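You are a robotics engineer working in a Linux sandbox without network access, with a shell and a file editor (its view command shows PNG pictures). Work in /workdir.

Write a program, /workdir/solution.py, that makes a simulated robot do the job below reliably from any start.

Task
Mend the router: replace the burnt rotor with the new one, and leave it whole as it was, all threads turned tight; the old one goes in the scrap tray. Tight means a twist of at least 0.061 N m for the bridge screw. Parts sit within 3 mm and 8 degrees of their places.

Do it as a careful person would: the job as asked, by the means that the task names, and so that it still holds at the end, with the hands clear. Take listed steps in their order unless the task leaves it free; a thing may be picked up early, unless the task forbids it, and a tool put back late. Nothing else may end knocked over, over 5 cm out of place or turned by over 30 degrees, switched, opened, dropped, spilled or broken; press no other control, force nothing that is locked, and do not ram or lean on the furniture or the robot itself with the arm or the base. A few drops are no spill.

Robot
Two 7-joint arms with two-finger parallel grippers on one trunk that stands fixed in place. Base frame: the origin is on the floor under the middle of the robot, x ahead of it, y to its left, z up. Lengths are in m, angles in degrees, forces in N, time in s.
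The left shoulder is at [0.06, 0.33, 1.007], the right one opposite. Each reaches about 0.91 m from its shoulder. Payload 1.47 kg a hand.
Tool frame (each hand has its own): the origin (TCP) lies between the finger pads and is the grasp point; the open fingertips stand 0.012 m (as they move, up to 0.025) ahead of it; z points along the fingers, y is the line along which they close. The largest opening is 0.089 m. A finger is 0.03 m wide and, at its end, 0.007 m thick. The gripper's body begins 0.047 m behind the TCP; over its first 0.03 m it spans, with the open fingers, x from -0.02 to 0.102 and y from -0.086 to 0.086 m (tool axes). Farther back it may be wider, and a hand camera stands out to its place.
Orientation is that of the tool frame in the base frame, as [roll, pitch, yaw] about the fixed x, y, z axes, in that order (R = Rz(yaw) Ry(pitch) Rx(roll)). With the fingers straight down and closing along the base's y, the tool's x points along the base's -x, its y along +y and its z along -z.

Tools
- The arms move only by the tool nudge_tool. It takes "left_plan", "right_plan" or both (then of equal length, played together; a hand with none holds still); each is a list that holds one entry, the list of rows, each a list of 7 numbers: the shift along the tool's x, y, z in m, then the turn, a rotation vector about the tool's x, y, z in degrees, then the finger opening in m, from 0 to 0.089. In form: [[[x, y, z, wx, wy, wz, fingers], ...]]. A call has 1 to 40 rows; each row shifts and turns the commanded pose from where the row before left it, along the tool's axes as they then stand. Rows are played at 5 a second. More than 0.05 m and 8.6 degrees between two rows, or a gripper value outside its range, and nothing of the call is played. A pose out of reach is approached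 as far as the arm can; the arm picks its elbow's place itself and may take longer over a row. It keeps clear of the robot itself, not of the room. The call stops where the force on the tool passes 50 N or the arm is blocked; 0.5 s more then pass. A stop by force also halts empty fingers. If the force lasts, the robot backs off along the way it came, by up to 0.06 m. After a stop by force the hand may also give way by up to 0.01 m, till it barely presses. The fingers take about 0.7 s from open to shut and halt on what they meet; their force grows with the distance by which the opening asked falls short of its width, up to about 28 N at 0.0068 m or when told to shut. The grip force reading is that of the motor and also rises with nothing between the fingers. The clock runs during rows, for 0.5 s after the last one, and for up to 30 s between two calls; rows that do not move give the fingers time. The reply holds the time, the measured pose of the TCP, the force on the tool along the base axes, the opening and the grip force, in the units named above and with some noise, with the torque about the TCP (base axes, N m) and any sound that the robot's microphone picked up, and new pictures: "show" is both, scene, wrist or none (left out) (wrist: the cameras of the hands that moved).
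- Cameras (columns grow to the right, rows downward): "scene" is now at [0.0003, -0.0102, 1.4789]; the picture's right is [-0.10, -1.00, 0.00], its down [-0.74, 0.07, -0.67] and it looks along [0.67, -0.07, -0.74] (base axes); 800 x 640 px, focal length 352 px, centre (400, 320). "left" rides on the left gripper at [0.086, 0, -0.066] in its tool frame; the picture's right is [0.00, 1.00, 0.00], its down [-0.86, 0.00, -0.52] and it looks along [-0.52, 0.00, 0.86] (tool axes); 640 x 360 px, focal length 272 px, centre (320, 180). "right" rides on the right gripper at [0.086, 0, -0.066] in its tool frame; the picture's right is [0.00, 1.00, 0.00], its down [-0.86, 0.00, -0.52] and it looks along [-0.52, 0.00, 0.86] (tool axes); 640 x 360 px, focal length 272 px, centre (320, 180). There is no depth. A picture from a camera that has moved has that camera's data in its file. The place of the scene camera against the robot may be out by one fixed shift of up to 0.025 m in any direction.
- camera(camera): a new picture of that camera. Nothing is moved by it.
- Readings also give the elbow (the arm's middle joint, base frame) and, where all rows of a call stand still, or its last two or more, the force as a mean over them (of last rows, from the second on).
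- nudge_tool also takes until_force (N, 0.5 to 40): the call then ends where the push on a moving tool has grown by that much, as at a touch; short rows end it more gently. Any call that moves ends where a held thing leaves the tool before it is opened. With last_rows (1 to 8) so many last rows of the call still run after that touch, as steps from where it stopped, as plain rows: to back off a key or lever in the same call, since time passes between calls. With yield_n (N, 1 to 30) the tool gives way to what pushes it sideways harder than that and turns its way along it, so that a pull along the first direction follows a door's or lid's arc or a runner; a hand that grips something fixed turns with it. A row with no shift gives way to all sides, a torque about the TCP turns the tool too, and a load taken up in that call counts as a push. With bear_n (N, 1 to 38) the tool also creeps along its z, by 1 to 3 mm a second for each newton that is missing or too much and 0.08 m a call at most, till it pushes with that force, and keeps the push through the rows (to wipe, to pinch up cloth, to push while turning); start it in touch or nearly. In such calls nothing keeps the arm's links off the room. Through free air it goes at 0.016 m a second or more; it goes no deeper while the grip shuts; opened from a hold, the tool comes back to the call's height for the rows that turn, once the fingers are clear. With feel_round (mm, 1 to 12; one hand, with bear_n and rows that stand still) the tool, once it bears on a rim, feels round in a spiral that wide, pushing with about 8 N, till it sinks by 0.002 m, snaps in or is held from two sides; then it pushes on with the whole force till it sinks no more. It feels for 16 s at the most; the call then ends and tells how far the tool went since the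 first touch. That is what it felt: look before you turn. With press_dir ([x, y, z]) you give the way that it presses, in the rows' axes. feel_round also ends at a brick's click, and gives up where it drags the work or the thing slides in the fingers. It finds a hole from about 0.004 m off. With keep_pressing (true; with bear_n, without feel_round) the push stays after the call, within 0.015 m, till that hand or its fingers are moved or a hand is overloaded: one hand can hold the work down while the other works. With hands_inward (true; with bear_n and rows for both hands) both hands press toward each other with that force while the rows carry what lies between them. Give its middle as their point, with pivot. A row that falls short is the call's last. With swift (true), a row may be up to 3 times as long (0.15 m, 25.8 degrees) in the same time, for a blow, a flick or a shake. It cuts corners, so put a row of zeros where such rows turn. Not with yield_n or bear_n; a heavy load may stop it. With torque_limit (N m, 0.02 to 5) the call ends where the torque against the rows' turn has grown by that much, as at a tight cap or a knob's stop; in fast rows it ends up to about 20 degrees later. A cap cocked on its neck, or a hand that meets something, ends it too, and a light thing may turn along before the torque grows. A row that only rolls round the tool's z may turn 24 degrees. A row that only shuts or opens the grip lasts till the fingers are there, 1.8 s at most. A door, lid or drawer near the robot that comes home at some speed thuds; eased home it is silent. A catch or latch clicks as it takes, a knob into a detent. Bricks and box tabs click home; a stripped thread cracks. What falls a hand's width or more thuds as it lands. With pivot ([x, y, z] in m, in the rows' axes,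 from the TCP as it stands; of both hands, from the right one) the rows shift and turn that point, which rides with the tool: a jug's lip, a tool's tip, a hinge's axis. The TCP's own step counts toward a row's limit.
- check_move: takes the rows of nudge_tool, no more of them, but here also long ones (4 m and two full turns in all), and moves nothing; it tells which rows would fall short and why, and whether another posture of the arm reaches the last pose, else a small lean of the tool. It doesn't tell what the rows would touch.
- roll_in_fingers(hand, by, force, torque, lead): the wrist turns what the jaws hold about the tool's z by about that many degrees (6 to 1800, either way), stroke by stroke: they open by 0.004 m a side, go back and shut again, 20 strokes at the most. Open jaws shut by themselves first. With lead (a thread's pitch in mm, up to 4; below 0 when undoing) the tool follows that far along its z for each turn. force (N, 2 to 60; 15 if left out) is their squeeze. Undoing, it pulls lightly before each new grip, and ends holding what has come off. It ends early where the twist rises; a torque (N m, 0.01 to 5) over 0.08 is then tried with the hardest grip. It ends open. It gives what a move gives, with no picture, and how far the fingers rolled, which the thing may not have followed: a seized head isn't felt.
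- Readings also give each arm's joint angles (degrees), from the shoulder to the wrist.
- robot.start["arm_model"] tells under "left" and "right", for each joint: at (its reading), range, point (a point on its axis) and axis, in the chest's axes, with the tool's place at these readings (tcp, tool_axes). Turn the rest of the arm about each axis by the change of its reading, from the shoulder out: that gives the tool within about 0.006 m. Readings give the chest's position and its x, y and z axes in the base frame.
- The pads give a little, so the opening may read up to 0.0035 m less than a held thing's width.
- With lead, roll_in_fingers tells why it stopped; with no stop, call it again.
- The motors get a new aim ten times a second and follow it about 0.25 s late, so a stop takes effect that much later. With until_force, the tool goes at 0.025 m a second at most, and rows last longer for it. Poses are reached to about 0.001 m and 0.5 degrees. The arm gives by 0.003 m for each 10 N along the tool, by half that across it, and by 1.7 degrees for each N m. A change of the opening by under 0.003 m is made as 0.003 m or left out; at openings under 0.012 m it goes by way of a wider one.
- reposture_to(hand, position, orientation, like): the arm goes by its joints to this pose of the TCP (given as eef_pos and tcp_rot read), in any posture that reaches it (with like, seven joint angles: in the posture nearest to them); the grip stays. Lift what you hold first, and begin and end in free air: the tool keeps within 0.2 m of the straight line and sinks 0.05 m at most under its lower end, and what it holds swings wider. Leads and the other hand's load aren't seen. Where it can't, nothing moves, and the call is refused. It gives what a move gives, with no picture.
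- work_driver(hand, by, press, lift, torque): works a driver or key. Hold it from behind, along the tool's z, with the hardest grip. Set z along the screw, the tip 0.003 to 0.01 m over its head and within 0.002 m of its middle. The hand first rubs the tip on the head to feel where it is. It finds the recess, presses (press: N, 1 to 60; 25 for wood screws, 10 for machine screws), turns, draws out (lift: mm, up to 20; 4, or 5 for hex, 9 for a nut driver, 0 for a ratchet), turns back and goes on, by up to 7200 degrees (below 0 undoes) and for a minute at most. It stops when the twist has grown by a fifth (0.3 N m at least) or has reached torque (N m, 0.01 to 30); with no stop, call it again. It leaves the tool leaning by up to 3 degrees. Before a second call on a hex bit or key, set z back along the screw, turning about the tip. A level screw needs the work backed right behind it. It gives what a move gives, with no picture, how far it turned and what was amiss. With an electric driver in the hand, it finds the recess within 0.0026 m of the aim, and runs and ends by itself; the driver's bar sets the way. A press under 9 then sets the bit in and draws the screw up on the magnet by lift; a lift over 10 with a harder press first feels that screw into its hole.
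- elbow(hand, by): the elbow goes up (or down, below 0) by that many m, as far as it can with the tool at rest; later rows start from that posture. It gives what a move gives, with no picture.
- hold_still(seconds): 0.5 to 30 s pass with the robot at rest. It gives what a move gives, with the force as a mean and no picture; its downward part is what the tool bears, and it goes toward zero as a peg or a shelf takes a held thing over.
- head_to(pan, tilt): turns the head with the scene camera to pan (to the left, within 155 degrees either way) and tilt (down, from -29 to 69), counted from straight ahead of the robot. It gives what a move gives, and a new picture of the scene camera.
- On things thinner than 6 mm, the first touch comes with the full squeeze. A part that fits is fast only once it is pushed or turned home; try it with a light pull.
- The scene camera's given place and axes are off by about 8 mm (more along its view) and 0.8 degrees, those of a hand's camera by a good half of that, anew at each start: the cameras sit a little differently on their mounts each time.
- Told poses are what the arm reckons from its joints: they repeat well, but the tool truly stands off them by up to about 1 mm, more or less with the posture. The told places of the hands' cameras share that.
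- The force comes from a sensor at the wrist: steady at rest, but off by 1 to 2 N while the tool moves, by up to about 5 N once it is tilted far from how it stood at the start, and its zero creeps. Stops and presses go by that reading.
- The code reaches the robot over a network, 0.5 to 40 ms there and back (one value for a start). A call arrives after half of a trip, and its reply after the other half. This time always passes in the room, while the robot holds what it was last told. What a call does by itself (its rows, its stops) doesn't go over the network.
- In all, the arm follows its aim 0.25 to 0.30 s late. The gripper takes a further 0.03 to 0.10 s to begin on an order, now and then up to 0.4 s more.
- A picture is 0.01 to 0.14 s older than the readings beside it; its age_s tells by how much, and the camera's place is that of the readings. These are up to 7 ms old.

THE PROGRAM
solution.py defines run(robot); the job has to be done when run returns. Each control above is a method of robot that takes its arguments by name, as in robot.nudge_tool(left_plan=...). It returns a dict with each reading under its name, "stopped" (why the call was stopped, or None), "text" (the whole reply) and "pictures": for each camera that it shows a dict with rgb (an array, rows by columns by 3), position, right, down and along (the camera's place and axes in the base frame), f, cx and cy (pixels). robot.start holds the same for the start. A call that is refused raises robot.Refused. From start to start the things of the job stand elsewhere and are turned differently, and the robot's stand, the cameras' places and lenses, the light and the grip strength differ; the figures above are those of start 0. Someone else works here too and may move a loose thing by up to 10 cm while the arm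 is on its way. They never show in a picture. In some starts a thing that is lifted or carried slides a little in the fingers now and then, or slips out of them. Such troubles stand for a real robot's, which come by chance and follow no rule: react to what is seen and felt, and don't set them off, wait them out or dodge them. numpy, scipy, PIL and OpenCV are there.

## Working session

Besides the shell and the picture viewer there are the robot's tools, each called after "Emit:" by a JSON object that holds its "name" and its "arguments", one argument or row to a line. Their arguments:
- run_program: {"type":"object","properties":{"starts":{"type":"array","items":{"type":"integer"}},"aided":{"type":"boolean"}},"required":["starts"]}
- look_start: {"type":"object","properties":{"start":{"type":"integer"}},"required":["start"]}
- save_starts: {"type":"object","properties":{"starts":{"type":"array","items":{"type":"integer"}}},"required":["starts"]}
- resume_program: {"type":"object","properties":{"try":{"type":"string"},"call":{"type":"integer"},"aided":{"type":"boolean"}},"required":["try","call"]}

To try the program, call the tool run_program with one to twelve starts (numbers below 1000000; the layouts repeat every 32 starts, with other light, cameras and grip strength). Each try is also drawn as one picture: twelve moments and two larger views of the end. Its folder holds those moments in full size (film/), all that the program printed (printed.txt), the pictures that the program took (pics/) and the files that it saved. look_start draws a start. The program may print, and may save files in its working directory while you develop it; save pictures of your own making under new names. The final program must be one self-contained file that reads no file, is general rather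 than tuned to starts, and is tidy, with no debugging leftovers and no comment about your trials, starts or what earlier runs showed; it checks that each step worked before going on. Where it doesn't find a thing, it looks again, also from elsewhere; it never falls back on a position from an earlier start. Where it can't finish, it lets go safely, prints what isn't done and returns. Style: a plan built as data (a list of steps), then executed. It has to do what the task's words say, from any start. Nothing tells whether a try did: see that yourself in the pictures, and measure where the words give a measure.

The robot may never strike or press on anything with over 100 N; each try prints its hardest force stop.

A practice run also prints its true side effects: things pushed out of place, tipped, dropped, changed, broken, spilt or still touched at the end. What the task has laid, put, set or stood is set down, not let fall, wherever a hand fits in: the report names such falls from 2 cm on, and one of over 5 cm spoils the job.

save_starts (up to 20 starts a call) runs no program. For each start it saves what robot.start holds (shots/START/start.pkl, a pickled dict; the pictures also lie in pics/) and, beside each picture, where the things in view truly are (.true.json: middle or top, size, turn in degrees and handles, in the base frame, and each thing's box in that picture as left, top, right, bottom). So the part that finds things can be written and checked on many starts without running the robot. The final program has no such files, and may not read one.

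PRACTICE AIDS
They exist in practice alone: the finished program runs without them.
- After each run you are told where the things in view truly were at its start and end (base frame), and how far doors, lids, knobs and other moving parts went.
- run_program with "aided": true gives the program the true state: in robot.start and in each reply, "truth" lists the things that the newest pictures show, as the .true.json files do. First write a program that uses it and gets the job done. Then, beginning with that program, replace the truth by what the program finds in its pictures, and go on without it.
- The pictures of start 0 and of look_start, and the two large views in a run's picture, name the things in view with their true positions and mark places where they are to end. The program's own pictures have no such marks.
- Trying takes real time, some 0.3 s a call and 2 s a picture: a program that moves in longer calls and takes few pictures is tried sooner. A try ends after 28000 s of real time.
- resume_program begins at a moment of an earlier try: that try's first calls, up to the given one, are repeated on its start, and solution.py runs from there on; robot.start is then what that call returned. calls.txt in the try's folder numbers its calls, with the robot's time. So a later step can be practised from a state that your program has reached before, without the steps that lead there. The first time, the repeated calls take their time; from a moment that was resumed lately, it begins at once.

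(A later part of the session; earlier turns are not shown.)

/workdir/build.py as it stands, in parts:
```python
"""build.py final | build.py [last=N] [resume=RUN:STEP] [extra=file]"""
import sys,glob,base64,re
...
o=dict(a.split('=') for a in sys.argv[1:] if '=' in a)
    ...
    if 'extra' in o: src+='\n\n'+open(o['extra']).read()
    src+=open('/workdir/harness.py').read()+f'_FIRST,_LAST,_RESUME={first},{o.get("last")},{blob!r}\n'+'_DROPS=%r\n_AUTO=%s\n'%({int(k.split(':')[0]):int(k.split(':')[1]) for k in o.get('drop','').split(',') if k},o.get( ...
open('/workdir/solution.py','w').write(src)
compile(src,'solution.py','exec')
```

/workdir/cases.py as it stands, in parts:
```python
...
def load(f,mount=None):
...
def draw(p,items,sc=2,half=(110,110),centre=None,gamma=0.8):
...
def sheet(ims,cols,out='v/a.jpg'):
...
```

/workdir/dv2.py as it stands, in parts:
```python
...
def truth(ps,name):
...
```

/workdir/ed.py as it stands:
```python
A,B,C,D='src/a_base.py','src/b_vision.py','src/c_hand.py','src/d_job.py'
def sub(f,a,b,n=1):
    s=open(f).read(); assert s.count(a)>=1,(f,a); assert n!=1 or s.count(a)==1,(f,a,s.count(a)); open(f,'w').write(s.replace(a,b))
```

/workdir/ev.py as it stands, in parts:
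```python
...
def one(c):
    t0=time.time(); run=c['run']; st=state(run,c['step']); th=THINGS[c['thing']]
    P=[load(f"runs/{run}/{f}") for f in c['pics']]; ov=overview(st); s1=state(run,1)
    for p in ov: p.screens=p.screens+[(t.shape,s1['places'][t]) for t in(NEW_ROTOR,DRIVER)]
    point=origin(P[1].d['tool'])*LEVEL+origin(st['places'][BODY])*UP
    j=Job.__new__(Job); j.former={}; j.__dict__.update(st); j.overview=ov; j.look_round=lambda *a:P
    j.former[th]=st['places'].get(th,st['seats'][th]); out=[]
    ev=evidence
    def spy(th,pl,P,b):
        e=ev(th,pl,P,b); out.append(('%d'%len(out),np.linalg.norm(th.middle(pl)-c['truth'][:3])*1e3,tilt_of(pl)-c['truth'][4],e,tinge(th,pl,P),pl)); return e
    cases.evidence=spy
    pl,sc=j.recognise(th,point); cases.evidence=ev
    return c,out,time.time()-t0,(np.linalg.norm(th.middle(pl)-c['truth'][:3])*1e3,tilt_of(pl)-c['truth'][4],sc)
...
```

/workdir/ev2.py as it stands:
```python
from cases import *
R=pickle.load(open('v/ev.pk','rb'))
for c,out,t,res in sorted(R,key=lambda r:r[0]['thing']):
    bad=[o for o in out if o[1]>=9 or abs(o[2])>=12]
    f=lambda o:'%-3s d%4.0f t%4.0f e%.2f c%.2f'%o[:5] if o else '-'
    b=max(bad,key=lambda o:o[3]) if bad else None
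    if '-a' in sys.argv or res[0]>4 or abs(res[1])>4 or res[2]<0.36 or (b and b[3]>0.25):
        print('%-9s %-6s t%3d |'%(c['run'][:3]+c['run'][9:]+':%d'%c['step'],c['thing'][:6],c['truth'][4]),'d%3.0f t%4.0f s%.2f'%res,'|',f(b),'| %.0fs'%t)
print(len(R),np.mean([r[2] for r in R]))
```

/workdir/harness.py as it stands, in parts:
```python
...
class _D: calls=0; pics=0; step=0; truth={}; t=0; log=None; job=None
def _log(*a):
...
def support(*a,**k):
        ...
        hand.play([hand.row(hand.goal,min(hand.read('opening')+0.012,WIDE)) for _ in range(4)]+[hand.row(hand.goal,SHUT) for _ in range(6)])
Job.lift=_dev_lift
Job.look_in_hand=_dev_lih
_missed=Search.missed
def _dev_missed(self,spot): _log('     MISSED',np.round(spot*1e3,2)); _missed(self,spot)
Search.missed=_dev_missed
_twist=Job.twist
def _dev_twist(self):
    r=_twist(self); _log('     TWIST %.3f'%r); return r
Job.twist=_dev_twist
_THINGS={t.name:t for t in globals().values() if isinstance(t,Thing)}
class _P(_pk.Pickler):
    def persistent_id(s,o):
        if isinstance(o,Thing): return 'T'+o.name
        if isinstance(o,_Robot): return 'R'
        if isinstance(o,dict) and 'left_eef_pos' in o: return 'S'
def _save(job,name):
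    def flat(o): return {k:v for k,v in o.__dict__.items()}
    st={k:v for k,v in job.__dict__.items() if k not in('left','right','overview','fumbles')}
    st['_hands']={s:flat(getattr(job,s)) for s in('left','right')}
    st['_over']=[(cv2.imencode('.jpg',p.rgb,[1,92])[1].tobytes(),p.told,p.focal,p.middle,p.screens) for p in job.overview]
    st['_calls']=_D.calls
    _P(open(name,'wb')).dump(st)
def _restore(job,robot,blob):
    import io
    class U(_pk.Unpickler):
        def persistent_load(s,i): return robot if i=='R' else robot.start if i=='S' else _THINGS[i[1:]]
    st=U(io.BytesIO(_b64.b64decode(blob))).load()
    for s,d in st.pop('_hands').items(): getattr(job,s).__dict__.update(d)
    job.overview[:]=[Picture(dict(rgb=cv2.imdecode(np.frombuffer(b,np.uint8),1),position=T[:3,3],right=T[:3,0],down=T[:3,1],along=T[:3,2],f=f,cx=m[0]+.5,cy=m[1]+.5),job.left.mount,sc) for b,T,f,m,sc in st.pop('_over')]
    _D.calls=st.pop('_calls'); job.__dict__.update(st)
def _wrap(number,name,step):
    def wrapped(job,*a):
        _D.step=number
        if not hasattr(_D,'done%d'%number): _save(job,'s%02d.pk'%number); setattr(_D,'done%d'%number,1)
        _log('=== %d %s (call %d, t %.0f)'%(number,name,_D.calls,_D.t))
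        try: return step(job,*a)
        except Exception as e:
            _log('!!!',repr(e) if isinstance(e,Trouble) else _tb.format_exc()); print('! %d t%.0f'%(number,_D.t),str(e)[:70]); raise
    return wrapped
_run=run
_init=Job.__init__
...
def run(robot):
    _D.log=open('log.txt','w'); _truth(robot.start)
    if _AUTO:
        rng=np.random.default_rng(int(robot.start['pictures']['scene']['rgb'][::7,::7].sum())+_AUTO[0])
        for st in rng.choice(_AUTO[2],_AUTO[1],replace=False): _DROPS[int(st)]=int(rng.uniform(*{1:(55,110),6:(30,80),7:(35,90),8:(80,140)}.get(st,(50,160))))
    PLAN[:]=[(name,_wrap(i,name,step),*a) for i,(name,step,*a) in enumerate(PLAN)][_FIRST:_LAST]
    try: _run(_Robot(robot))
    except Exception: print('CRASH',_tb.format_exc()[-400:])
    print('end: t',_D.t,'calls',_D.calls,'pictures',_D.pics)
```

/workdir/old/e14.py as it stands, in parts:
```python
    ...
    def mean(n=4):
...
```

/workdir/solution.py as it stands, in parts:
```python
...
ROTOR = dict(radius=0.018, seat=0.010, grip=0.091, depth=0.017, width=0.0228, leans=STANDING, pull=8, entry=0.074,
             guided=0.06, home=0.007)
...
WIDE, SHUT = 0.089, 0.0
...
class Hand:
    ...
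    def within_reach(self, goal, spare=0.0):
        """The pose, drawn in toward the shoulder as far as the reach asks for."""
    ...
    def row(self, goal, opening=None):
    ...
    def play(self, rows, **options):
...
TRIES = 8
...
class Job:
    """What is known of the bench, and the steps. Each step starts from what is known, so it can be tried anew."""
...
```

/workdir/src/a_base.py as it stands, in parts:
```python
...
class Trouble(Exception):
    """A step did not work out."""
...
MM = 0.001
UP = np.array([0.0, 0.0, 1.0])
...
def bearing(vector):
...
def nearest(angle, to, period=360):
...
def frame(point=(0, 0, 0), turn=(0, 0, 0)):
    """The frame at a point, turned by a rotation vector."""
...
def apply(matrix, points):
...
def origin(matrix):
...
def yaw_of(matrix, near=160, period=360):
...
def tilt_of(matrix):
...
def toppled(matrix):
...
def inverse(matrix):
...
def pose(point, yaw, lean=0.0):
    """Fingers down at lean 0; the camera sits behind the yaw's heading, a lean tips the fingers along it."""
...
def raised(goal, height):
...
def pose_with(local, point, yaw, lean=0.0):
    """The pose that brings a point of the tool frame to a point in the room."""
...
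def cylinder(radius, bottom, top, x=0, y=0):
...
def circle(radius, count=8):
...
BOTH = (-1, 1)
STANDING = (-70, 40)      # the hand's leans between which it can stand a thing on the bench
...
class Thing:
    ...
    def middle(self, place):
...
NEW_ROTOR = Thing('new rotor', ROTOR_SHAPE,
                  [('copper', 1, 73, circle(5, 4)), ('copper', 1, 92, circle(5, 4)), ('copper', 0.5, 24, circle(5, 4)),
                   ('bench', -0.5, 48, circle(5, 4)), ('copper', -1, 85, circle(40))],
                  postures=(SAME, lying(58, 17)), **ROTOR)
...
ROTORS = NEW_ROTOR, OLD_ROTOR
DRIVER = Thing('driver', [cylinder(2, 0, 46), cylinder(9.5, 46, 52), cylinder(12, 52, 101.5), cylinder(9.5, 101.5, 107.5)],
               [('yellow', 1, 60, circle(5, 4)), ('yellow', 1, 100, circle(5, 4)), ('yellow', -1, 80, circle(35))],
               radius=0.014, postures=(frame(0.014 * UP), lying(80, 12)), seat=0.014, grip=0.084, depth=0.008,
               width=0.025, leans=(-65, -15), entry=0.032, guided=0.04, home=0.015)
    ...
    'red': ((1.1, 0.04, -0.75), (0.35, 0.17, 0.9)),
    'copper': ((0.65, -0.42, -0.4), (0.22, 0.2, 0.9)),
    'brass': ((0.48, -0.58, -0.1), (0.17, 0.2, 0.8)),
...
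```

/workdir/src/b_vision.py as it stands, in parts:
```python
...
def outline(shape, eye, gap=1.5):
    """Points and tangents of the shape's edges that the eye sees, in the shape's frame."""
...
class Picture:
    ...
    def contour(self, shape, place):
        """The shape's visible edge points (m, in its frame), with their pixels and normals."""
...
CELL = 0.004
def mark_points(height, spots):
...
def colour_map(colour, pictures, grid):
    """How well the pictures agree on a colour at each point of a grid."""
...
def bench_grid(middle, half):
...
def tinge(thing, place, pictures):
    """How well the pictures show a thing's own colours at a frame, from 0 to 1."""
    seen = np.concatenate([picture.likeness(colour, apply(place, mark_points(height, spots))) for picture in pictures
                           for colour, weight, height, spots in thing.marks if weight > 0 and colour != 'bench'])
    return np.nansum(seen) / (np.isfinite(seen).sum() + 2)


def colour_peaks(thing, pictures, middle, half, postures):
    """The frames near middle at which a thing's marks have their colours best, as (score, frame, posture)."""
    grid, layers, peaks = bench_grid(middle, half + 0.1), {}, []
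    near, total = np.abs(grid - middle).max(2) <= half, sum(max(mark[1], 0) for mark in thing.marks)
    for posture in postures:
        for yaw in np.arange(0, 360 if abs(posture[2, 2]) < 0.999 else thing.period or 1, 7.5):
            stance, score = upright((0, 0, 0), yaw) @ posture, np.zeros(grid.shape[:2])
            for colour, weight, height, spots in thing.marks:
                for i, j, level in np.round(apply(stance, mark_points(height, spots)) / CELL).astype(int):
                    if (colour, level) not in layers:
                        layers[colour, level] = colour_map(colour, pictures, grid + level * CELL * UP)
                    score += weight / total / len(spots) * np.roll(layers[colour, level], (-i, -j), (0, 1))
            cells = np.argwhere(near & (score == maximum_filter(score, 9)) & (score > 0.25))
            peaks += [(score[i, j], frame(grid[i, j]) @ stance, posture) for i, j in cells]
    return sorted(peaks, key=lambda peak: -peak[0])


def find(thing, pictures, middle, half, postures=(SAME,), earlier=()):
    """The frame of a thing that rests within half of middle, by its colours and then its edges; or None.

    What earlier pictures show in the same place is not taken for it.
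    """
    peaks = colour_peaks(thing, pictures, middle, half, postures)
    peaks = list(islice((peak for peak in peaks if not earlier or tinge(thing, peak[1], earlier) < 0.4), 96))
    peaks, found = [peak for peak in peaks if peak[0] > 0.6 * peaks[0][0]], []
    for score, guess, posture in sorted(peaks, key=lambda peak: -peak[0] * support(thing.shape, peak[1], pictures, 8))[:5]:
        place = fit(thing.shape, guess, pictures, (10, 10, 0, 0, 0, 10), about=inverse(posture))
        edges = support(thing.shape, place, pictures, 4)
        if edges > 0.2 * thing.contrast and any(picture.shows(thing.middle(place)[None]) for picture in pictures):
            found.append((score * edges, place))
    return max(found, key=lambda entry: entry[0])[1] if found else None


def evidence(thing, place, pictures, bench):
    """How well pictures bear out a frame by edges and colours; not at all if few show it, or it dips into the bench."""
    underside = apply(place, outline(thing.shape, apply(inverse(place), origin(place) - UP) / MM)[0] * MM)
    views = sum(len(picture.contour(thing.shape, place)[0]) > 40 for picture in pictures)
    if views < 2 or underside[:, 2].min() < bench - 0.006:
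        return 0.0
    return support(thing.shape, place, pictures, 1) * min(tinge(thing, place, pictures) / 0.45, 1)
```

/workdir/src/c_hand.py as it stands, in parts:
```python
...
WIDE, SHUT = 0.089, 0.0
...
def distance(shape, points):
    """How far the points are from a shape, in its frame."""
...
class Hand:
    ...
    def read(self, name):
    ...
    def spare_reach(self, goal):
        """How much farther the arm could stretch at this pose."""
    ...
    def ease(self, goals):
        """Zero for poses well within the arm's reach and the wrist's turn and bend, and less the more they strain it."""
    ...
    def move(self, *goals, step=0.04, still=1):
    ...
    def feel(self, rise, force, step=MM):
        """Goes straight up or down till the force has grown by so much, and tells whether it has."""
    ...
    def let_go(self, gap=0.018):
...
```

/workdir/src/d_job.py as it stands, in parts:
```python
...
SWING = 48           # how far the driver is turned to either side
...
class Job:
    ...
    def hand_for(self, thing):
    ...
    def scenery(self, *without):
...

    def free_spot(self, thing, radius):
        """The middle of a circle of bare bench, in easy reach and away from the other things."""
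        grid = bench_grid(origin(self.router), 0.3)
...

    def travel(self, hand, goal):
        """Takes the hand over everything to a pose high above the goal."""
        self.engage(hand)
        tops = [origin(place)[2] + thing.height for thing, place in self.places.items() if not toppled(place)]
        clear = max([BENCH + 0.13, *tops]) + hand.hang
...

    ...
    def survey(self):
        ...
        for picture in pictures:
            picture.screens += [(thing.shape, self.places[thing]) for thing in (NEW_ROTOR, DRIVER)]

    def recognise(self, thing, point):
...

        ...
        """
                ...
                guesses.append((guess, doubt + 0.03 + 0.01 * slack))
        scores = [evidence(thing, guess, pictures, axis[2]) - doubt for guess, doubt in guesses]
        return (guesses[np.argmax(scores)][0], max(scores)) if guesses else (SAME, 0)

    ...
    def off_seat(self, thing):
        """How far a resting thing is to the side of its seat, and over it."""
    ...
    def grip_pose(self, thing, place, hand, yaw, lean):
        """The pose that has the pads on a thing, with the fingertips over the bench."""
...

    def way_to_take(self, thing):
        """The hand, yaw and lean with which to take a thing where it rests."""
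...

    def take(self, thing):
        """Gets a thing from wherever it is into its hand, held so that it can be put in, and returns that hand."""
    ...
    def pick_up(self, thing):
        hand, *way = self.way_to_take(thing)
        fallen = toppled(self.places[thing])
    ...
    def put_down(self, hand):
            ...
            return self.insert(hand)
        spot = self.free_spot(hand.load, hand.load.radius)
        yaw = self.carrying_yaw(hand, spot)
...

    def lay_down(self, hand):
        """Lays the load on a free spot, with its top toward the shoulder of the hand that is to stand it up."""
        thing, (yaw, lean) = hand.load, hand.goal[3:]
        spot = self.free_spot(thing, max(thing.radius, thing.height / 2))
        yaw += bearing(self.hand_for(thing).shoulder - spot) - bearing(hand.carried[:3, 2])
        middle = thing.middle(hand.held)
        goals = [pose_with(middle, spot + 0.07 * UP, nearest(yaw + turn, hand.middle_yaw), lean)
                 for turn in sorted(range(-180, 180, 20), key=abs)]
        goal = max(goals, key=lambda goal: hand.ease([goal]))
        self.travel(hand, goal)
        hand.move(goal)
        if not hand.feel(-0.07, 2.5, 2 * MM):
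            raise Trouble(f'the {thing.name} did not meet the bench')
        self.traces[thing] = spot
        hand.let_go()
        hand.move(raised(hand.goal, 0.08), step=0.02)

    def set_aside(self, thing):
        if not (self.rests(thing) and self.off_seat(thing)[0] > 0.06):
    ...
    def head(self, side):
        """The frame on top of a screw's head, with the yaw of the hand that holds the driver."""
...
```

View /workdir/v/a.jpg

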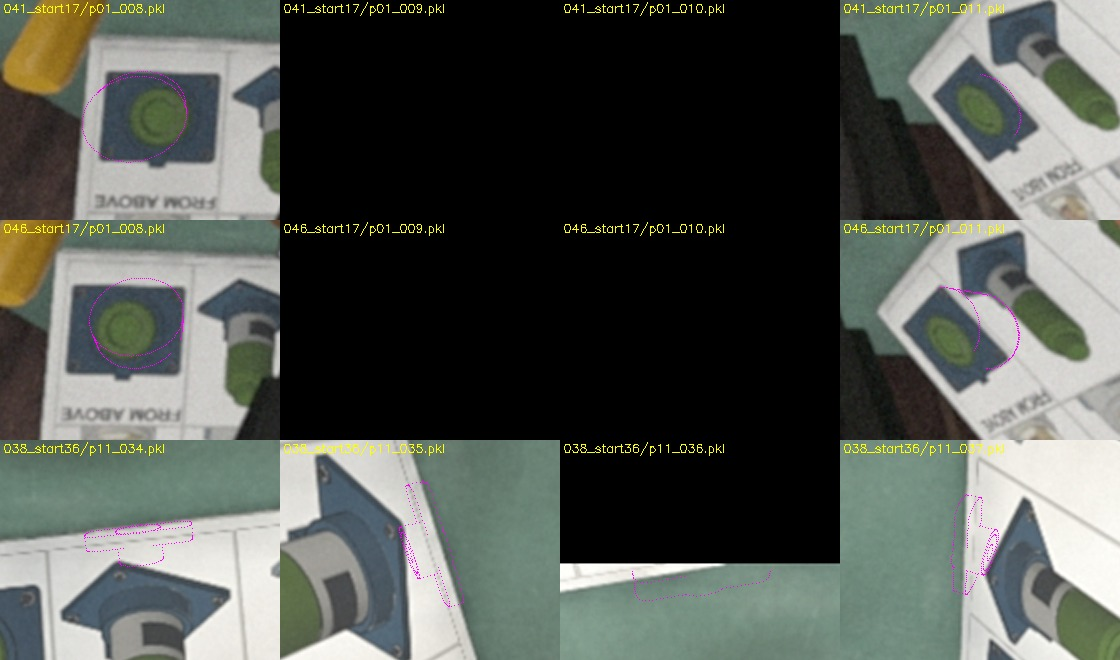

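```bash
cd /workdir && python - <<'EOF'
from ed import *
s=open(B).read()
i=s.index('def evidence(')
s=s[:i]+'''def evidence(thing, place, pictures, earlier, bench):
    """How well pictures bear out a frame; not at all if few show it, it dips into the bench or the sight is old."""
    underside = apply(place, outline(thing.shape, apply(inverse(place), origin(place) - UP) / MM)[0] * MM)
    views = sum(len(picture.contour(thing.shape, place)[0]) > 40 for picture in pictures)
    colour = tinge(thing, place, pictures)
    if views < 2 or underside[:, 2].min() < bench - 0.006 or tinge(thing, place, earlier) > 0.6 * colour:
        return 0.0
    return support(thing.shape, place, pictures, 1) * min(colour / 0.55, 1)


'''
i=s.index('    seen = np.concatenate([picture.likeness(colour, apply(place, mark_points'); j=s.index('def colour_peaks(')
s=s[:i]+'''    seen = np.array([likeness for colour, weight, height, spots in thing.marks if weight >= 1 and colour != 'bench'
                     for picture in pictures for likeness in picture.likeness(colour, apply(place, mark_points(height, spots)))])
    return np.nansum(seen) / (np.isfinite(seen).sum() + 2)


'''+s[j:]
open(B,'w').write(s)
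sub(B,"if not earlier or tinge(thing, peak[1], earlier) < 0.4)","if tinge(thing, peak[1], earlier) < 0.4)")
sub(A,"'copper': ((0.65, -0.42, -0.4), (0.22, 0.2, 0.9))","'copper': ((0.69, -0.41, -0.4), (0.24, 0.2, 0.9))")
sub(D,"evidence(thing, guess, pictures, axis[2])","evidence(thing, guess, pictures, earlier, axis[2])")
sub(D,"tops = [origin(place)[2] + thing.height for thing, place in self.places.items() if not toppled(place)]",
      "tops = [thing.middle(place)[2] + thing.height / 2 for thing, place in self.places.items()]")
s=open(D).read()
i=s.index('    def free_spot('); j=s.index('    def travel(')
s=s[:i]+'''    def free_spot(self, hand, radius):
        """For a hand's load, the middle of a circle of bare bench that is in easy reach and away from other things."""
        thing, grid = hand.load, bench_grid(origin(self.router), 0.36)
        bare = colour_map('bench', self.overview, grid) > 0.35
        space = cv2.distanceTransform(np.pad(bare, 1).astype(np.uint8), cv2.DIST_L2, 5)[1:-1, 1:-1] * CELL
        hands = {hand, self.hand_for(thing)}
        wish = apply(self.router, (0.1 if hands == {self.left} else -0.05, 0.13, 0))
        for margin in (0.045, 0.03, 0.015, 0):
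            spots = grid[space > radius + margin / 2]
            for shape, place in self.scenery(thing):
                spots = spots[distance(shape, apply(inverse(place), spots + 0.01 * UP) / MM) * MM > radius + margin]
            for spot in spots[np.linalg.norm(spots - wish, axis=1).argsort()][::5]:
                goal = pose(spot + (thing.grip + thing.depth) * UP, yaw_of(self.router))
                in_reach = all(each.spare_reach(raised(goal, 0.2)) > 0.01 for each in hands)
                if in_reach and self.room(goal, WIDE, thing) > margin * 2 / 3:
                    return spot
        raise Trouble(f'there is no free spot for the {thing.name}')

'''+s[j:]
i=s.index('    def way_to_take('); j=s.index('    def take(')
s=s[:i]+'''    def ways_to_take(self, thing):
        """The hands, yaws and leans with which a thing can be taken where it rests, each with a cost."""
        own, place = self.hand_for(thing), self.places[thing]
        if tilt_of(place) > (40 if thing.period else 15):
            ways = {}
            for hand, side, lean in product((self.left, self.right), BOTH, range(-60, 31, 15)):
                stand = lean + side * tilt_of(place)
                direct = hand is own and STANDING[0] + 5 < stand < STANDING[1] - 5
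                cost = 1e-4 * abs(stand) if direct else 0.015 + 2e-4 * abs(abs(stand) - 90)
                ways[hand, bearing(side * place[:3, 2]), lean] = cost
            return ways
        if thing is DRIVER:
            ways = [(own, yaw_of(self.seats[DRIVER]), lean) for lean in range(-20, -65, -5)]
        elif thing not in ROTORS:
            ways = [(own, yaw_of(place), 0), (own, yaw_of(place) + 180, 0)]
        elif self.off_seat(thing)[0] < 0.02:
            ways = [(own, yaw_of(self.router), 0)]
        else:
            turns = sorted(range(-90, 200, 15), key=abs)
            ways = [(own, yaw_of(self.router) + turn, lean) for lean in (0, 12, 24, 36) for turn in turns]
        return {way: 0.015 * rank / len(ways) for rank, way in enumerate(ways)}

    def best_way(self, thing):
        """The way to take a thing that is easiest on the arm, has the most room and is unlike those that failed."""
        place, ways = self.places[thing], self.ways_to_take(thing)
        stands = [(place, 0), (frame(0.12 * UP) @ place, 0)]      # where it is to be reached, and at what turn
        if thing is DRIVER and not toppled(place):
            stands += [(self.head(side), SWING * i) for side in BOTH for i in BOTH]

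        def merit(way):
            hand, yaw, lean = way
            goals = [self.grip_pose(thing, stand, hand, yaw + turn, lean) for stand, turn in stands]
            room = self.room(goals[0], thing.width + 0.02, thing)
            failed = sum(max(1 - (abs(nearest(yaw, old_yaw) - old_yaw) + abs(lean - old_lean)) / 40, 0)
                         for old_hand, old_yaw, old_lean in self.fumbles if old_hand is hand)
            return hand.ease(goals) + min(4 * room, room, 0.025) - ways[way] - 0.02 * failed

        return max(ways, key=merit)

'''+s[j:]
s=s.replace('self.way_to_take(','self.best_way(')
i=s.index('    def lay_down('); j=s.index('    def set_aside(')
s=s[:i]+'''    def lay_down(self, hand):
        """Lays the load flat on a free spot, with its top toward the shoulder of the hand that is to stand it up."""
        thing, side = hand.load, np.sign(hand.upright_lean)
        spot = self.free_spot(hand, max(thing.radius, thing.height / 2))
        yaw = bearing(side * (self.hand_for(thing).shoulder - spot))
        lean = np.clip(hand.upright_lean - 90 * side, -60, 30)
        goals = [pose_with(thing.middle(hand.held), spot + 0.07 * UP, nearest(yaw + turn, hand.middle_yaw), lean)
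                 for turn in sorted(range(-180, 180, 20), key=abs)]
        goal = max(goals, key=lambda goal: hand.ease([goal]) + min(self.room(raised(goal, -0.055), 0.05, thing), 0.01))
        self.travel(hand, goal)
        hand.move(goal)
        if not hand.feel(-0.07, 2.5, 2 * MM):
            raise Trouble(f'the {thing.name} did not meet the bench')
        self.traces[thing] = spot
        hand.let_go()
        hand.move(raised(hand.goal, 0.08), step=0.02)

'''+s[j:]
s=s.replace("self.free_spot(hand.load, hand.load.radius)","self.free_spot(hand, hand.load.radius)")
open(D,'w').write(s)
EOF
grep -n "way_to_take\|free_spot" harness.py src/*.py | cut -c1-120
sed -i 's/def spy(th,pl,P,b):/def spy(th,pl,P,*b):/; s/e=ev(th,pl,P,b)/e=ev(th,pl,P,*b)/' ev.py
export OMP_NUM_THREADS=1 OPENBLAS_NUM_THREADS=1; (time python ev.py) > v/ev.out 2>&1; tail -5 v/ev.out; python ev2.py
```

```text
src/d_job.py:80:    def free_spot(self, hand, radius):
src/d_job.py:400:        spot = self.free_spot(hand, hand.load.radius)
src/d_job.py:412:        spot = self.free_spot(hand, max(thing.radius, thing.height / 2))

real	7m44.335s
user	15m16.948s
sys	0m0.286s
04119:11  bridge t  0 | d  1 t   0 s0.68 | 1   d   3 t  76 e0.27 c0.85 | 14s
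04119:11  bridge t  0 | d  1 t   0 s0.67 | 1   d   3 t  76 e0.27 c0.87 | 13s
04121:11  bridge t  0 | d  1 t   0 s0.65 | 1   d   3 t  76 e0.29 c0.90 | 15s
04610:8   burnt  t 45 | d547 t  45 s0.16 | 7   d 549 t  43 e0.17 c0.81 | 15s
03850:17  cap    t  0 | d  0 t   0 s0.57 | 3   d   1 t 180 e0.32 c0.88 | 21s
04115:17  cap    t  0 | d  1 t   0 s0.60 | 3   d   1 t 180 e0.32 c0.84 | 23s
04616:1   cap    t124 | d  5 t   0 s0.28 | 9   d  15 t -33 e0.29 c0.83 | 23s
04616:1   cap    t124 | d  1 t   0 s0.56 | 13  d   9 t  52 e0.27 c0.76 | 26s
04622:17  cap    t  0 | d  2 t   0 s0.54 | 3   d   1 t 180 e0.30 c0.91 | 23s
04623:17  cap    t  0 | d  2 t   0 s0.56 | 3   d   2 t 180 e0.27 c0.83 | 21s
03848:14  driver t 91 | d  3 t  -1 s0.34 | 1   d 255 t -91 e0.00 c0.00 | 7s
04116:14  driver t 91 | d216 t -91 s0.00 | 0   d 216 t -91 e0.00 c0.20 | 7s
03917:9   new ro t 90 | d  2 t   0 s0.34 | 3   d 129 t -45 e0.04 c0.19 | 20s
04113:9   new ro t  0 | d120 t   0 s0.05 | 1   d 120 t   0 e0.05 c0.10 | 12s
04117:9   new ro t 90 | d  6 t   0 s0.39 | 1   d 328 t -90 e0.04 c0.16 | 13s
04117:9   new ro t 90 | d  5 t   0 s0.39 | 1   d 328 t -90 e0.00 c0.25 | 13s
04118:9   new ro t 90 | d  1 t   0 s0.25 | 1   d 156 t -90 e0.04 c0.09 | 14s
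0415:9    new ro t  0 | d113 t   0 s0.03 | 0   d 113 t   0 e0.03 c0.12 | 12s
04618:9   new ro t 90 | d  1 t  -1 s0.36 | 1   d 171 t -90 e0.03 c0.07 | 15s
55 16.76040949821472
```

```bash
cd /workdir && python - <<'EOF'
from ed import *
sub(D,"picture.screens += [(thing.shape, self.places[thing]) for thing in (NEW_ROTOR, DRIVER)]",
"picture.screens += [([cylinder(20, 0, 120)], self.places[thing]) for thing in (NEW_ROTOR, DRIVER)]")
EOF
sed -i 's/\[(t.shape,s1/[([cylinder(20,0,120)],s1/' ev.py
cat > t.py <<'EOF'
from cases import *
R=pickle.load(open('v/ev.pk','rb'))
tag=lambda c:c['run'][:3]+c['run'][9:]+':%d'%c['step']
ims=[]
for c,out,t,res in R:
    if c['thing']=='new rotor' and res[0]<9:
        P=[load(f"runs/{c['run']}/{f}") for f in c['pics']]; pl=max(out,key=lambda o:o[3])[5]
        print(tag(c),'e%.2f c%.2f'%(support(NEW_ROTOR.shape,pl,P,1),tinge(NEW_ROTOR,pl,P)),[np.array([np.mean(p.likeness('copper',apply(pl,mark_points(h,circle(5,4))))) for p in P]).round(1).tolist() for h in(73,92)])
        if res[2]<0.36: ims+=[draw(p,[(NEW_ROTOR.shape,pl)],2,(70,55)) for p in P]
sheet(ims,4)
EOF
python t.py
```

```text
03917:9 e0.41 c0.52 [[0.7, 0.0, 0.1, nan], [0.8, 0.8, 1.0, nan]]
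03917:9 e0.44 c0.45 [[nan, 0.0, 0.4, nan], [nan, 0.8, 0.8, nan]]
04117:9 e0.40 c0.60 [[nan, nan, 0.7, 1.0], [nan, nan, 0.7, 0.3]]
04117:9 e0.41 c0.65 [[0.8, 0.9, nan, 0.5], [0.8, 0.8, nan, 0.4]]
04118:9 e0.47 c0.33 [[nan, 0.3, 0.0, 0.7], [nan, 0.7, nan, 0.0]]
04118:9 e0.47 c0.53 [[0.8, 0.5, 0.0, 0.7], [nan, 0.7, 0.8, 0.0]]
04121:9 e0.45 c0.45 [[1.0, 0.8, 0.0, 0.3], [nan, 0.7, 0.4, 0.2]]
04618:9 e0.45 c0.49 [[0.9, 0.1, 0.1, 0.5], [nan, 0.6, 0.6, nan]]
04618:9 e0.48 c0.71 [[0.7, 0.9, 0.9, 0.5], [1.0, 0.7, 0.5, 1.0]]
04622:9 e0.60 c0.83 [[0.9, 1.0, 0.9, 0.8], [1.0, 0.8, 0.8, 0.9]]
04623:9 e0.37 c0.66 [[0.0, 0.7, 0.7, 0.8], [0.7, 1.0, 0.7, 1.0]]
04623:9 e0.42 c0.66 [[0.2, 0.5, 0.8, 0.8], [1.0, 0.9, 1.0, 0.5]]
```

View /workdir/v/a.jpg

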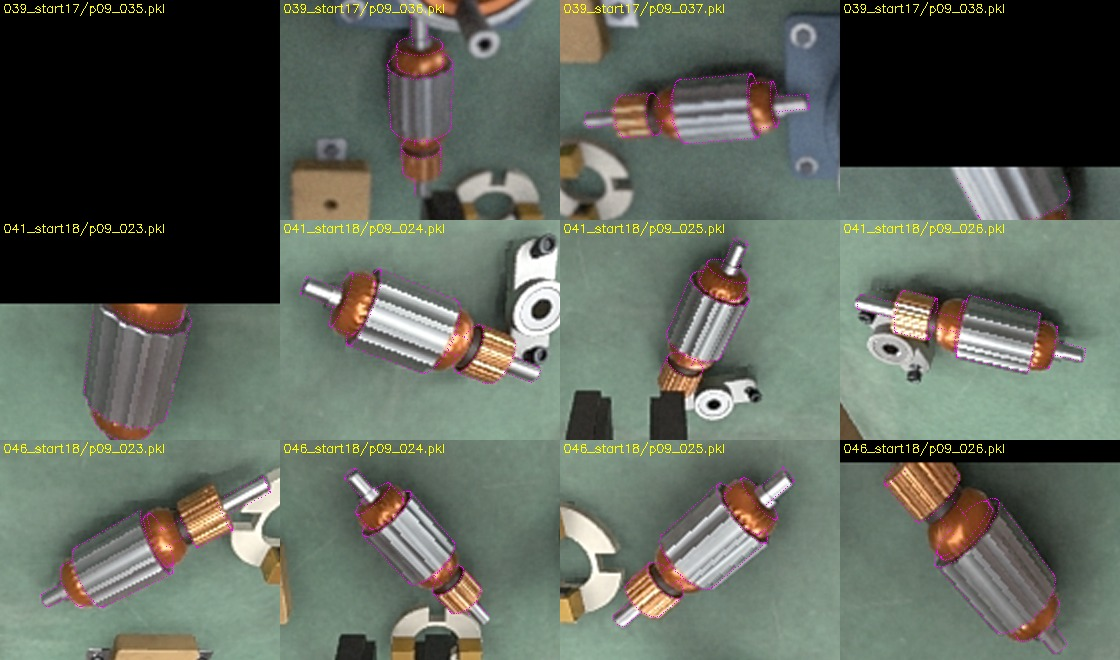

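```bash
cd /workdir && python - <<'EOF'
from ed import *
sub(B,"min(colour / 0.55, 1)","min(colour / 0.4, 1)")
H='harness.py'
sub(H,"Job.lift=_dev_lift\n",'''Job.lift=_dev_lift
_travel=Job.travel
_D.fest={}; _D.rng=np.random.default_rng(0)
def _dev_travel(self,hand,goal):
    if hand.load and _D.fest.get(_D.step):
        way=(goal-hand.goal)[:2]; far=np.linalg.norm(way)>0.05
        if far or _D.rng.random()<0.45:
            _travel(self,hand,hand.goal); _D.fest[_D.step]-=1; name=hand.load.name
            k=_D.rng.uniform(0,0.9) if far and _D.rng.random()<0.65 else 0
            rows=hand.rows(hand.within_reach(hand.goal+np.r_[k*way,0,0,0]),0.04); wide=min(hand.read('opening')+0.012,WIDE)
            for r in rows[-2:]: r[6]=float(wide)
            _log('     INJECTED DROP'); print('drop',name,_D.step,'k%.1f'%k)
            hand.play(rows+[hand.row(hand.goal,wide) for _ in range(3)]+[hand.row(hand.goal,SHUT) for _ in range(6)])
    _travel(self,hand,goal)
Job.travel=_dev_travel
_evidence=evidence
def evidence(thing,place,*a):
    r=_evidence(thing,place,*a)
    if r>0.15: _log('     evidence %.2f'%r,np.round(thing.middle(place)*1e3),'tilt %.0f'%tilt_of(place))
    return r
_locate=Job.locate
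def _dev_locate(self,thing):
    r=_locate(self,thing); n={'cap':'router cap','bridge':'bearing bridge','driver':'hex screwdriver'}.get(thing.name,thing.name); t=_D.truth.get(n)
    if t:
        d=np.linalg.norm(thing.middle(r)-t[0][:3])*1e3; _log('     LOCATED',thing.name,'d %.0f tilt %.0f true'%(d,tilt_of(r)),t[0])
        if d>6 or abs(tilt_of(r)-t[0][4])>8: print('  LOCATED BADLY d%.0f tilt %.0f'%(d,tilt_of(r)),t[0])
    return r
Job.locate=_dev_locate
''')
sub(H,"    if _AUTO:\n","""    if _FEST:
        global TRIES; TRIES=8+_FEST[2]
        _D.rng=np.random.default_rng(int(robot.start['pictures']['scene']['rgb'][::7,::7].sum())+_FEST[0])
        _D.fest={int(st):_FEST[2] for st in _D.rng.choice(_FEST[3],_FEST[1],replace=False)}
    if _AUTO:
""")
sub(H,"""_log('!!!',repr(e) if isinstance(e,Trouble) else _tb.format_exc()); print('! %d t%.0f'%(number,_D.t),str(e)[:70]); raise""",
"""_log('!!!',repr(e) if isinstance(e,Trouble) else _tb.format_exc())
            if not (_FEST and 'has slipped' in str(e)): print('! %d t%.0f'%(number,_D.t),str(e)[:70])
            raise""")
sub(H,"    print('end: t'","""    T=_D.truth; b=T.get('burnt rotor'); n=T.get('new rotor'); r=T.get('brush ring'); sc=T.get('bridge screw')
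    if n and r and np.hypot(n[0][0]-r[0][0],n[0][1]-r[0][1])>0.003: print('NEW ROTOR NOT IN',n,r)
    print('end: t'""")
sub('build.py',"_AUTO=%s\\n'%(","_AUTO=%s\\n_FEST=%s\\n'%(")
sub('build.py',"o.get('auto'))","o.get('auto'),o.get('fest'))")
EOF
python build.py 'fest=(1,3,2,[1,6,7,8,9,10,11,14,17])' && tail -5 solution.py | cut -c1-150
```

```text
    print('end: t',_D.t,'calls',_D.calls,'pictures',_D.pics)
_FIRST,_LAST,_RESUME=0,None,None
_DROPS={}
_AUTO=None
_FEST=(1,3,2,[1,6,7,8,9,10,11,14,17])
```

Emit:
{"name": "run_program", "arguments": {
  "starts": [10,16,20,23,24,25,26,27],
  "aided": true
}}

```text
start 10: the program ran to its end; ended at 2114 s after 635 calls; force stops 0; side effects: none; picture: runs/047_start10/film.png
truly, at the start (base frame, m): new rotor middle [0.453, 0.293, 0.8], turned -13.0 degrees; router cap middle [0.549, 0.044, 0.856], turned -81.0 degrees; scrap tray inside top [0.467, -0.169, 0.744], turned -70.0 degrees; scrap tray middle [0.467, -0.169, 0.754], turned -70.0 degrees; hex screwdriver middle [0.632, -0.166, 0.808], turned -81.0 degrees
truly, at the end (base frame, m): new rotor middle [0.453, 0.293, 0.8], turned -13.0 degrees; brush ring middle [0.493, 0.208, 0.751], turned -81.0 degrees; bearing bridge middle [0.372, 0.016, 0.751], turned -81.0 degrees; router cap middle [0.412, 0.116, 0.778], turned -75.0 degrees; burnt rotor middle [0.632, 0.328, 0.757], turned -90.0 degrees; scrap tray inside top [0.467, -0.169, 0.744], turned -71.0 degrees
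drop cap 1 k0.0
drop cap 1 k0.4
drop burnt rotor 8 k0.7
! 8 t670 the fingers did not get the burnt rotor
! 8 t741 the fingers did not get the burnt rotor
drop burnt rotor 8 k0.0
! 8 t910 the fingers did not get the burnt rotor
! 8 t1170 there is no good grip on the burnt rotor
! 8 t1401 the left hand fell short of its goal
! 8 t1637 there is no good grip on the burnt rotor
! 8 t1869 the left hand fell short of its goal
! 8 t2100 there is no good grip on the burnt rotor
Could not lay the burnt rotor in the scrap tray: there is no good grip on the burnt rotor.
Not done: lay the burnt rotor in the scrap tray; put the new rotor in; put the brush ring on; put the bridge on; run the first screw in; run the second screw in; tighten the first screw; tighten the second screw; put the driver back; put the cap on; press the cap home; take the hands away
NEW ROTOR NOT IN [(0.453, 0.293, 0.8, -13.0, 0)] [(0.493, 0.208, 0.751, -81.0, 0)]
end: t 2114.1 calls 635 pictures 142

start 16: the program ran to its end; ended at 1717 s after 711 calls; force stops 0; side effects: none; picture: runs/047_start16/film.png
truly, at the start (base frame, m): new rotor middle [0.775, 0.088, 0.8], turned -48.0 degrees; router cap middle [0.649, 0.044, 0.856], turned -81.0 degrees; scrap tray inside top [0.549, -0.183, 0.744], turned -72.0 degrees; scrap tray middle [0.549, -0.183, 0.754], turned -72.0 degrees
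truly, at the end (base frame, m): new rotor middle [0.648, 0.044, 0.81], turned 111.0 degrees; brush ring middle [0.648, 0.044, 0.835], turned 100.0 degrees; bearing bridge middle [0.648, 0.044, 0.858], turned -81.0 degrees; bridge screw middle [0.438, 0.042, 0.743], turned -139.0 degrees; bridge screw middle [0.41, -0.01, 0.743], turned -68.0 degrees; router cap middle [0.505, 0.124, 0.778], turned -81.0 degrees; burnt rotor middle [0.552, -0.177, 0.761], turned 18.0 degrees; scrap tray inside top [0.549, -0.183, 0.744], turned -72.0 degrees
drop brush ring 7 k0.0
! 7 t454 stopped in row 13 (left hand): the held thing left the tool; the comma
drop brush ring 7 k0.0
drop new rotor 9 k0.0
drop new rotor 9 k0.0
! 9 t991 the left hand fell short of its goal
! 9 t1156 the new rotor does not go in
drop bridge 11 k0.0
drop bridge 11 k0.0
! 12 t1462 the fingers did not get the screw
! 12 t1488 the fingers did not get the screw
! 12 t1515 the fingers did not get the screw
! 12 t1542 the fingers did not get the screw
! 12 t1569 the fingers did not get the screw
! 12 t1595 the fingers did not get the screw
! 12 t1622 the fingers did not get the screw
! 12 t1649 the fingers did not get the screw
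! 12 t1676 the fingers did not get the screw
! 12 t1703 the fingers did not get the screw
Could not run the first screw in: the fingers did not get the screw.
Not done: run the first screw in; run the second screw in; tighten the first screw; tighten the second screw; put the driver back; put the cap on; press the cap home; take the hands away
end: t 1716.9 calls 711 pictures 147

start 20: the program ran to its end; ended at 1064 s after 359 calls; force stops 0; side effects: rt burnt on the floor; rt burnt was dropped, not set down; picture: runs/047_start20/film.png
truly, at the start (base frame, m): new rotor middle [0.503, 0.125, 0.8], turned -173.0 degrees; router cap middle [0.549, -0.006, 0.856], turned -81.0 degrees; scrap tray inside top [0.473, -0.278, 0.744], turned -89.0 degrees; hex screwdriver middle [0.632, -0.215, 0.808], turned -81.0 degrees
truly, at the end (base frame, m): new rotor middle [0.503, 0.125, 0.8], turned -173.0 degrees; brush ring middle [0.361, -0.058, 0.751], turned -81.0 degrees; bearing bridge middle [0.425, 0.189, 0.751], turned -82.0 degrees; router cap middle [0.405, 0.042, 0.778], turned -77.0 degrees; scrap tray inside top [0.473, -0.278, 0.744], turned -89.0 degrees; scrap tray middle [0.473, -0.278, 0.754], turned -89.0 degrees
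drop cap 1 k0.0
drop cap 1 k0.0
drop burnt rotor 8 k0.9
drop burnt rotor 8 k0.2
  LOCATED BADLY d856 tilt 0 (-0.09, -0.595, 0.018, -116.0, 90)
! 8 t916 the left hand fell short of its goal
! 8 t939 the left hand fell short of its goal
! 8 t968 the left hand fell short of its goal
! 8 t976 the left hand fell short of its goal
! 8 t981 the left hand fell short of its goal
! 8 t1004 the left hand fell short of its goal
! 8 t1033 the left hand fell short of its goal
! 8 t1042 the left hand fell short of its goal
Could not lay the burnt rotor in the scrap tray: the left hand fell short of its goal.
Not done: lay the burnt rotor in the scrap tray; put the new rotor in; put the brush ring on; put the bridge on; run the first screw in; run the second screw in; tighten the first screw; tighten the second screw; put the driver back; put the cap on; press the cap home; take the hands away
NEW ROTOR NOT IN [(0.503, 0.125, 0.8, -173.0, 0)] [(0.361, -0.058, 0.751, -81.0, 0)]
end: t 1063.5 calls 352 pictures 59

start 23: the program ran to its end; ended at 1638 s after 564 calls; force stops 0; side effects: rt burnt was dropped, not set down; picture: runs/047_start23/film.png
truly, at the start (base frame, m): new rotor middle [0.49, 0.07, 0.8], turned 67.0 degrees; router cap middle [0.649, 0.044, 0.856], turned -81.0 degrees; scrap tray inside top [0.588, -0.2, 0.744], turned -71.0 degrees; scrap tray middle [0.588, -0.2, 0.754], turned -71.0 degrees
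truly, at the end (base frame, m): new rotor middle [0.49, 0.07, 0.8], turned 67.0 degrees; brush ring middle [0.504, -0.02, 0.751], turned -80.0 degrees; bearing bridge middle [0.444, 0.229, 0.751], turned -80.0 degrees; router cap middle [0.545, 0.168, 0.778], turned -81.0 degrees; scrap tray inside top [0.588, -0.2, 0.744], turned -71.0 degrees
drop bridge 6 k0.0
drop bridge 6 k0.0
! 6 t506 stopped in row 11 (left hand): the held thing left the tool; the comma
drop burnt rotor 8 k0.1
drop burnt rotor 8 k0.0
! 8 t874 the scrap tray has gone
! 8 t985 the scrap tray is not to be seen
! 8 t1098 the scrap tray is not to be seen
! 8 t1211 the scrap tray is not to be seen
! 8 t1325 the scrap tray is not to be seen
! 8 t1401 stopped in row 19 (left hand): the held thing left the tool; the comma
! 8 t1510 the scrap tray is not to be seen
! 8 t1621 the scrap tray is not to be seen
Could not lay the burnt rotor in the scrap tray: the scrap tray is not to be seen.
Not done: lay the burnt rotor in the scrap tray; put the new rotor in; put the brush ring on; put the bridge on; run the first screw in; run the second screw in; tighten the first screw; tighten the second screw; put the driver back; put the cap on; press the cap home; take the hands away
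NEW ROTOR NOT IN [(0.49, 0.07, 0.8, 67.0, 0)] [(0.504, -0.02, 0.751, -80.0, 0)]
end: t 1637.6 calls 564 pictures 185

start 24: the program ran to its end; ended at 1616 s after 491 calls; force stops 0; side effects: none; picture: runs/047_start24/film.png
truly, at the start (base frame, m): new rotor middle [0.55, 0.211, 0.8], turned 84.0 degrees; router cap middle [0.599, 0.044, 0.856], turned -81.0 degrees; scrap tray inside top [0.498, -0.171, 0.744], turned -43.0 degrees; scrap tray middle [0.498, -0.171, 0.754], turned -43.0 degrees; hex screwdriver middle [0.682, -0.166, 0.808], turned -81.0 degrees
truly, at the end (base frame, m): new rotor middle [0.599, 0.044, 0.81], turned -96.0 degrees; brush ring middle [0.598, 0.043, 0.835], turned -81.0 degrees; bearing bridge middle [0.599, 0.044, 0.858], turned -81.0 degrees; bridge screw middle [0.602, 0.021, 0.854], turned 127.0 degrees; router cap middle [0.454, 0.124, 0.778], turned -81.0 degrees; burnt rotor middle [0.484, -0.092, 0.762], turned -145.0 degrees; scrap tray inside top [0.491, -0.109, 0.744], turned -44.0 degrees
drop cap 1 k0.0
drop cap 1 k0.0
drop driver 14 k0.6
! 14 t1129 the fingers met something on their way round the driver
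! 14 t1192 the fingers met something on their way round the driver
! 14 t1235 the fingers met something on their way round the driver
! 14 t1282 the fingers met something on their way round the driver
! 14 t1341 the fingers met something on their way round the driver
! 14 t1404 the fingers met something on their way round the driver
! 14 t1469 the fingers met something on their way round the driver
! 14 t1519 the fingers met something on their way round the driver
drop driver 14 k0.8
Could not tighten the first screw: the driver has slipped from the fingers.
Not done: tighten the first screw; tighten the second screw; put the driver back; put the cap on; press the cap home; take the hands away
end: t 1615.8 calls 491 pictures 85

start 25: the program ran to its end; ended at 871 s after 311 calls; force stops 9, the hardest at 72 N; side effects: none; picture: runs/047_start25/film.png
truly, at the start (base frame, m): new rotor middle [0.49, 0.078, 0.8], turned -20.0 degrees; router cap middle [0.599, -0.006, 0.856], turned -81.0 degrees; scrap tray inside top [0.529, -0.202, 0.744], turned -114.0 degrees; scrap tray middle [0.529, -0.202, 0.754], turned -114.0 degrees; hex screwdriver middle [0.682, -0.216, 0.808], turned -81.0 degrees
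truly, at the end (base frame, m): new rotor middle [0.598, -0.007, 0.81], turned -17.0 degrees; brush ring middle [0.63, 0.061, 0.757], turned -82.0 degrees; bearing bridge middle [0.419, 0.194, 0.751], turned -81.0 degrees; router cap middle [0.436, 0.002, 0.778], turned -81.0 degrees; burnt rotor middle [0.53, -0.193, 0.761], turned 156.0 degrees; scrap tray inside top [0.529, -0.202, 0.744], turned -114.0 degrees
drop brush ring 7 k0.0
drop brush ring 7 k0.5
! 10 t615 stopped in row 8 (left hand): the force on the tool passed its limit a
! 10 t642 stopped in row 20 (left hand): the force on the tool passed its limit 
! 10 t662 stopped in row 8 (left hand): the force on the tool passed its limit a
! 10 t693 the fingers met something on their way round the brush ring
! 10 t734 stopped in row 8 (left hand): the force on the tool passed its limit a
! 10 t761 stopped in row 20 (left hand): the force on the tool passed its limit 
! 10 t781 stopped in row 8 (left hand): the force on the tool passed its limit a
! 10 t808 stopped in row 20 (left hand): the force on the tool passed its limit 
! 10 t828 stopped in row 8 (left hand): the force on the tool passed its limit a
! 10 t855 stopped in row 20 (left hand): the force on the tool passed its limit 
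Could not put the brush ring on: stopped in row 20 (left hand): the force on the tool passed its limit at 72 N (the readings are from after the stop); the commanded pose is now the measured one.
Not done: put the brush ring on; put the bridge on; run the first screw in; run the second screw in; tighten the first screw; tighten the second screw; put the driver back; put the cap on; press the cap home; take the hands away
NEW ROTOR NOT IN [(0.598, -0.007, 0.81, -17.0, 1)] [(0.63, 0.061, 0.757, -82.0, 13)]
end: t 871.1 calls 311 pictures 63

start 26: the program ran to its end; ended at 1485 s after 483 calls; force stops 0; side effects: none; picture: runs/047_start26/film.png
truly, at the start (base frame, m): new rotor middle [0.631, 0.364, 0.8], turned 81.0 degrees; router cap middle [0.549, 0.144, 0.856], turned -81.0 degrees; scrap tray inside top [0.445, -0.061, 0.744], turned -94.0 degrees; scrap tray middle [0.445, -0.061, 0.754], turned -94.0 degrees; hex screwdriver middle [0.632, -0.066, 0.808], turned -81.0 degrees
truly, at the end (base frame, m): router cap middle [0.549, 0.144, 0.856], turned -81.0 degrees; burnt rotor middle [0.447, -0.071, 0.761], turned -4.0 degrees; scrap tray inside top [0.445, -0.061, 0.744], turned -94.0 degrees
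drop brush ring 7 k0.0
drop brush ring 7 k0.0
! 9 t597 stopped in row 10 (left hand): the held thing left the tool; the comma
drop brush ring 10 k0.0
drop brush ring 10 k0.1
drop bridge 11 k0.0
drop bridge 11 k0.0
The router is mended.
end: t 1485.4 calls 483 pictures 86

start 27: the program ran to its end; ended at 2541 s after 655 calls; force stops 0; side effects: rt burnt was dropped, not set down; picture: runs/047_start27/film.png
truly, at the start (base frame, m): new rotor middle [0.505, 0.153, 0.8], turned -17.0 degrees; router cap middle [0.649, 0.044, 0.856], turned -81.0 degrees; scrap tray inside top [0.501, -0.116, 0.744], turned -71.0 degrees; scrap tray middle [0.501, -0.116, 0.754], turned -71.0 degrees
truly, at the end (base frame, m): new rotor middle [0.505, 0.153, 0.8], turned -17.0 degrees; brush ring middle [0.562, 0.232, 0.751], turned -81.0 degrees; bearing bridge middle [0.43, 0.21, 0.751], turned -80.0 degrees; router cap middle [0.489, 0.082, 0.778], turned -87.0 degrees; burnt rotor middle [0.484, 0.03, 0.757], turned 73.0 degrees; scrap tray inside top [0.499, -0.124, 0.744], turned -71.0 degrees
drop bridge 6 k0.0
drop bridge 6 k0.0
drop burnt rotor 8 k0.0
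! 8 t786 the burnt rotor is not to be seen
! 8 t1017 the burnt rotor is not to be seen
! 8 t1208 the burnt rotor is not to be seen
! 8 t1407 the burnt rotor is not to be seen
! 8 t1638 the burnt rotor is not to be seen
! 8 t1839 the burnt rotor is not to be seen
! 8 t2030 the burnt rotor is not to be seen
! 8 t2286 the burnt rotor is not to be seen
! 8 t2506 the burnt rotor is not to be seen
Could not lay the burnt rotor in the scrap tray: the burnt rotor is not to be seen.
Not done: lay the burnt rotor in the scrap tray; put the new rotor in; put the brush ring on; put the bridge on; run the first screw in; run the second screw in; tighten the first screw; tighten the second screw; put the driver back; put the cap on; press the cap home; take the hands away
NEW ROTOR NOT IN [(0.505, 0.153, 0.8, -17.0, 0)] [(0.562, 0.232, 0.751, -81.0, 0)]
end: t 2541.0 calls 655 pictures 231
```

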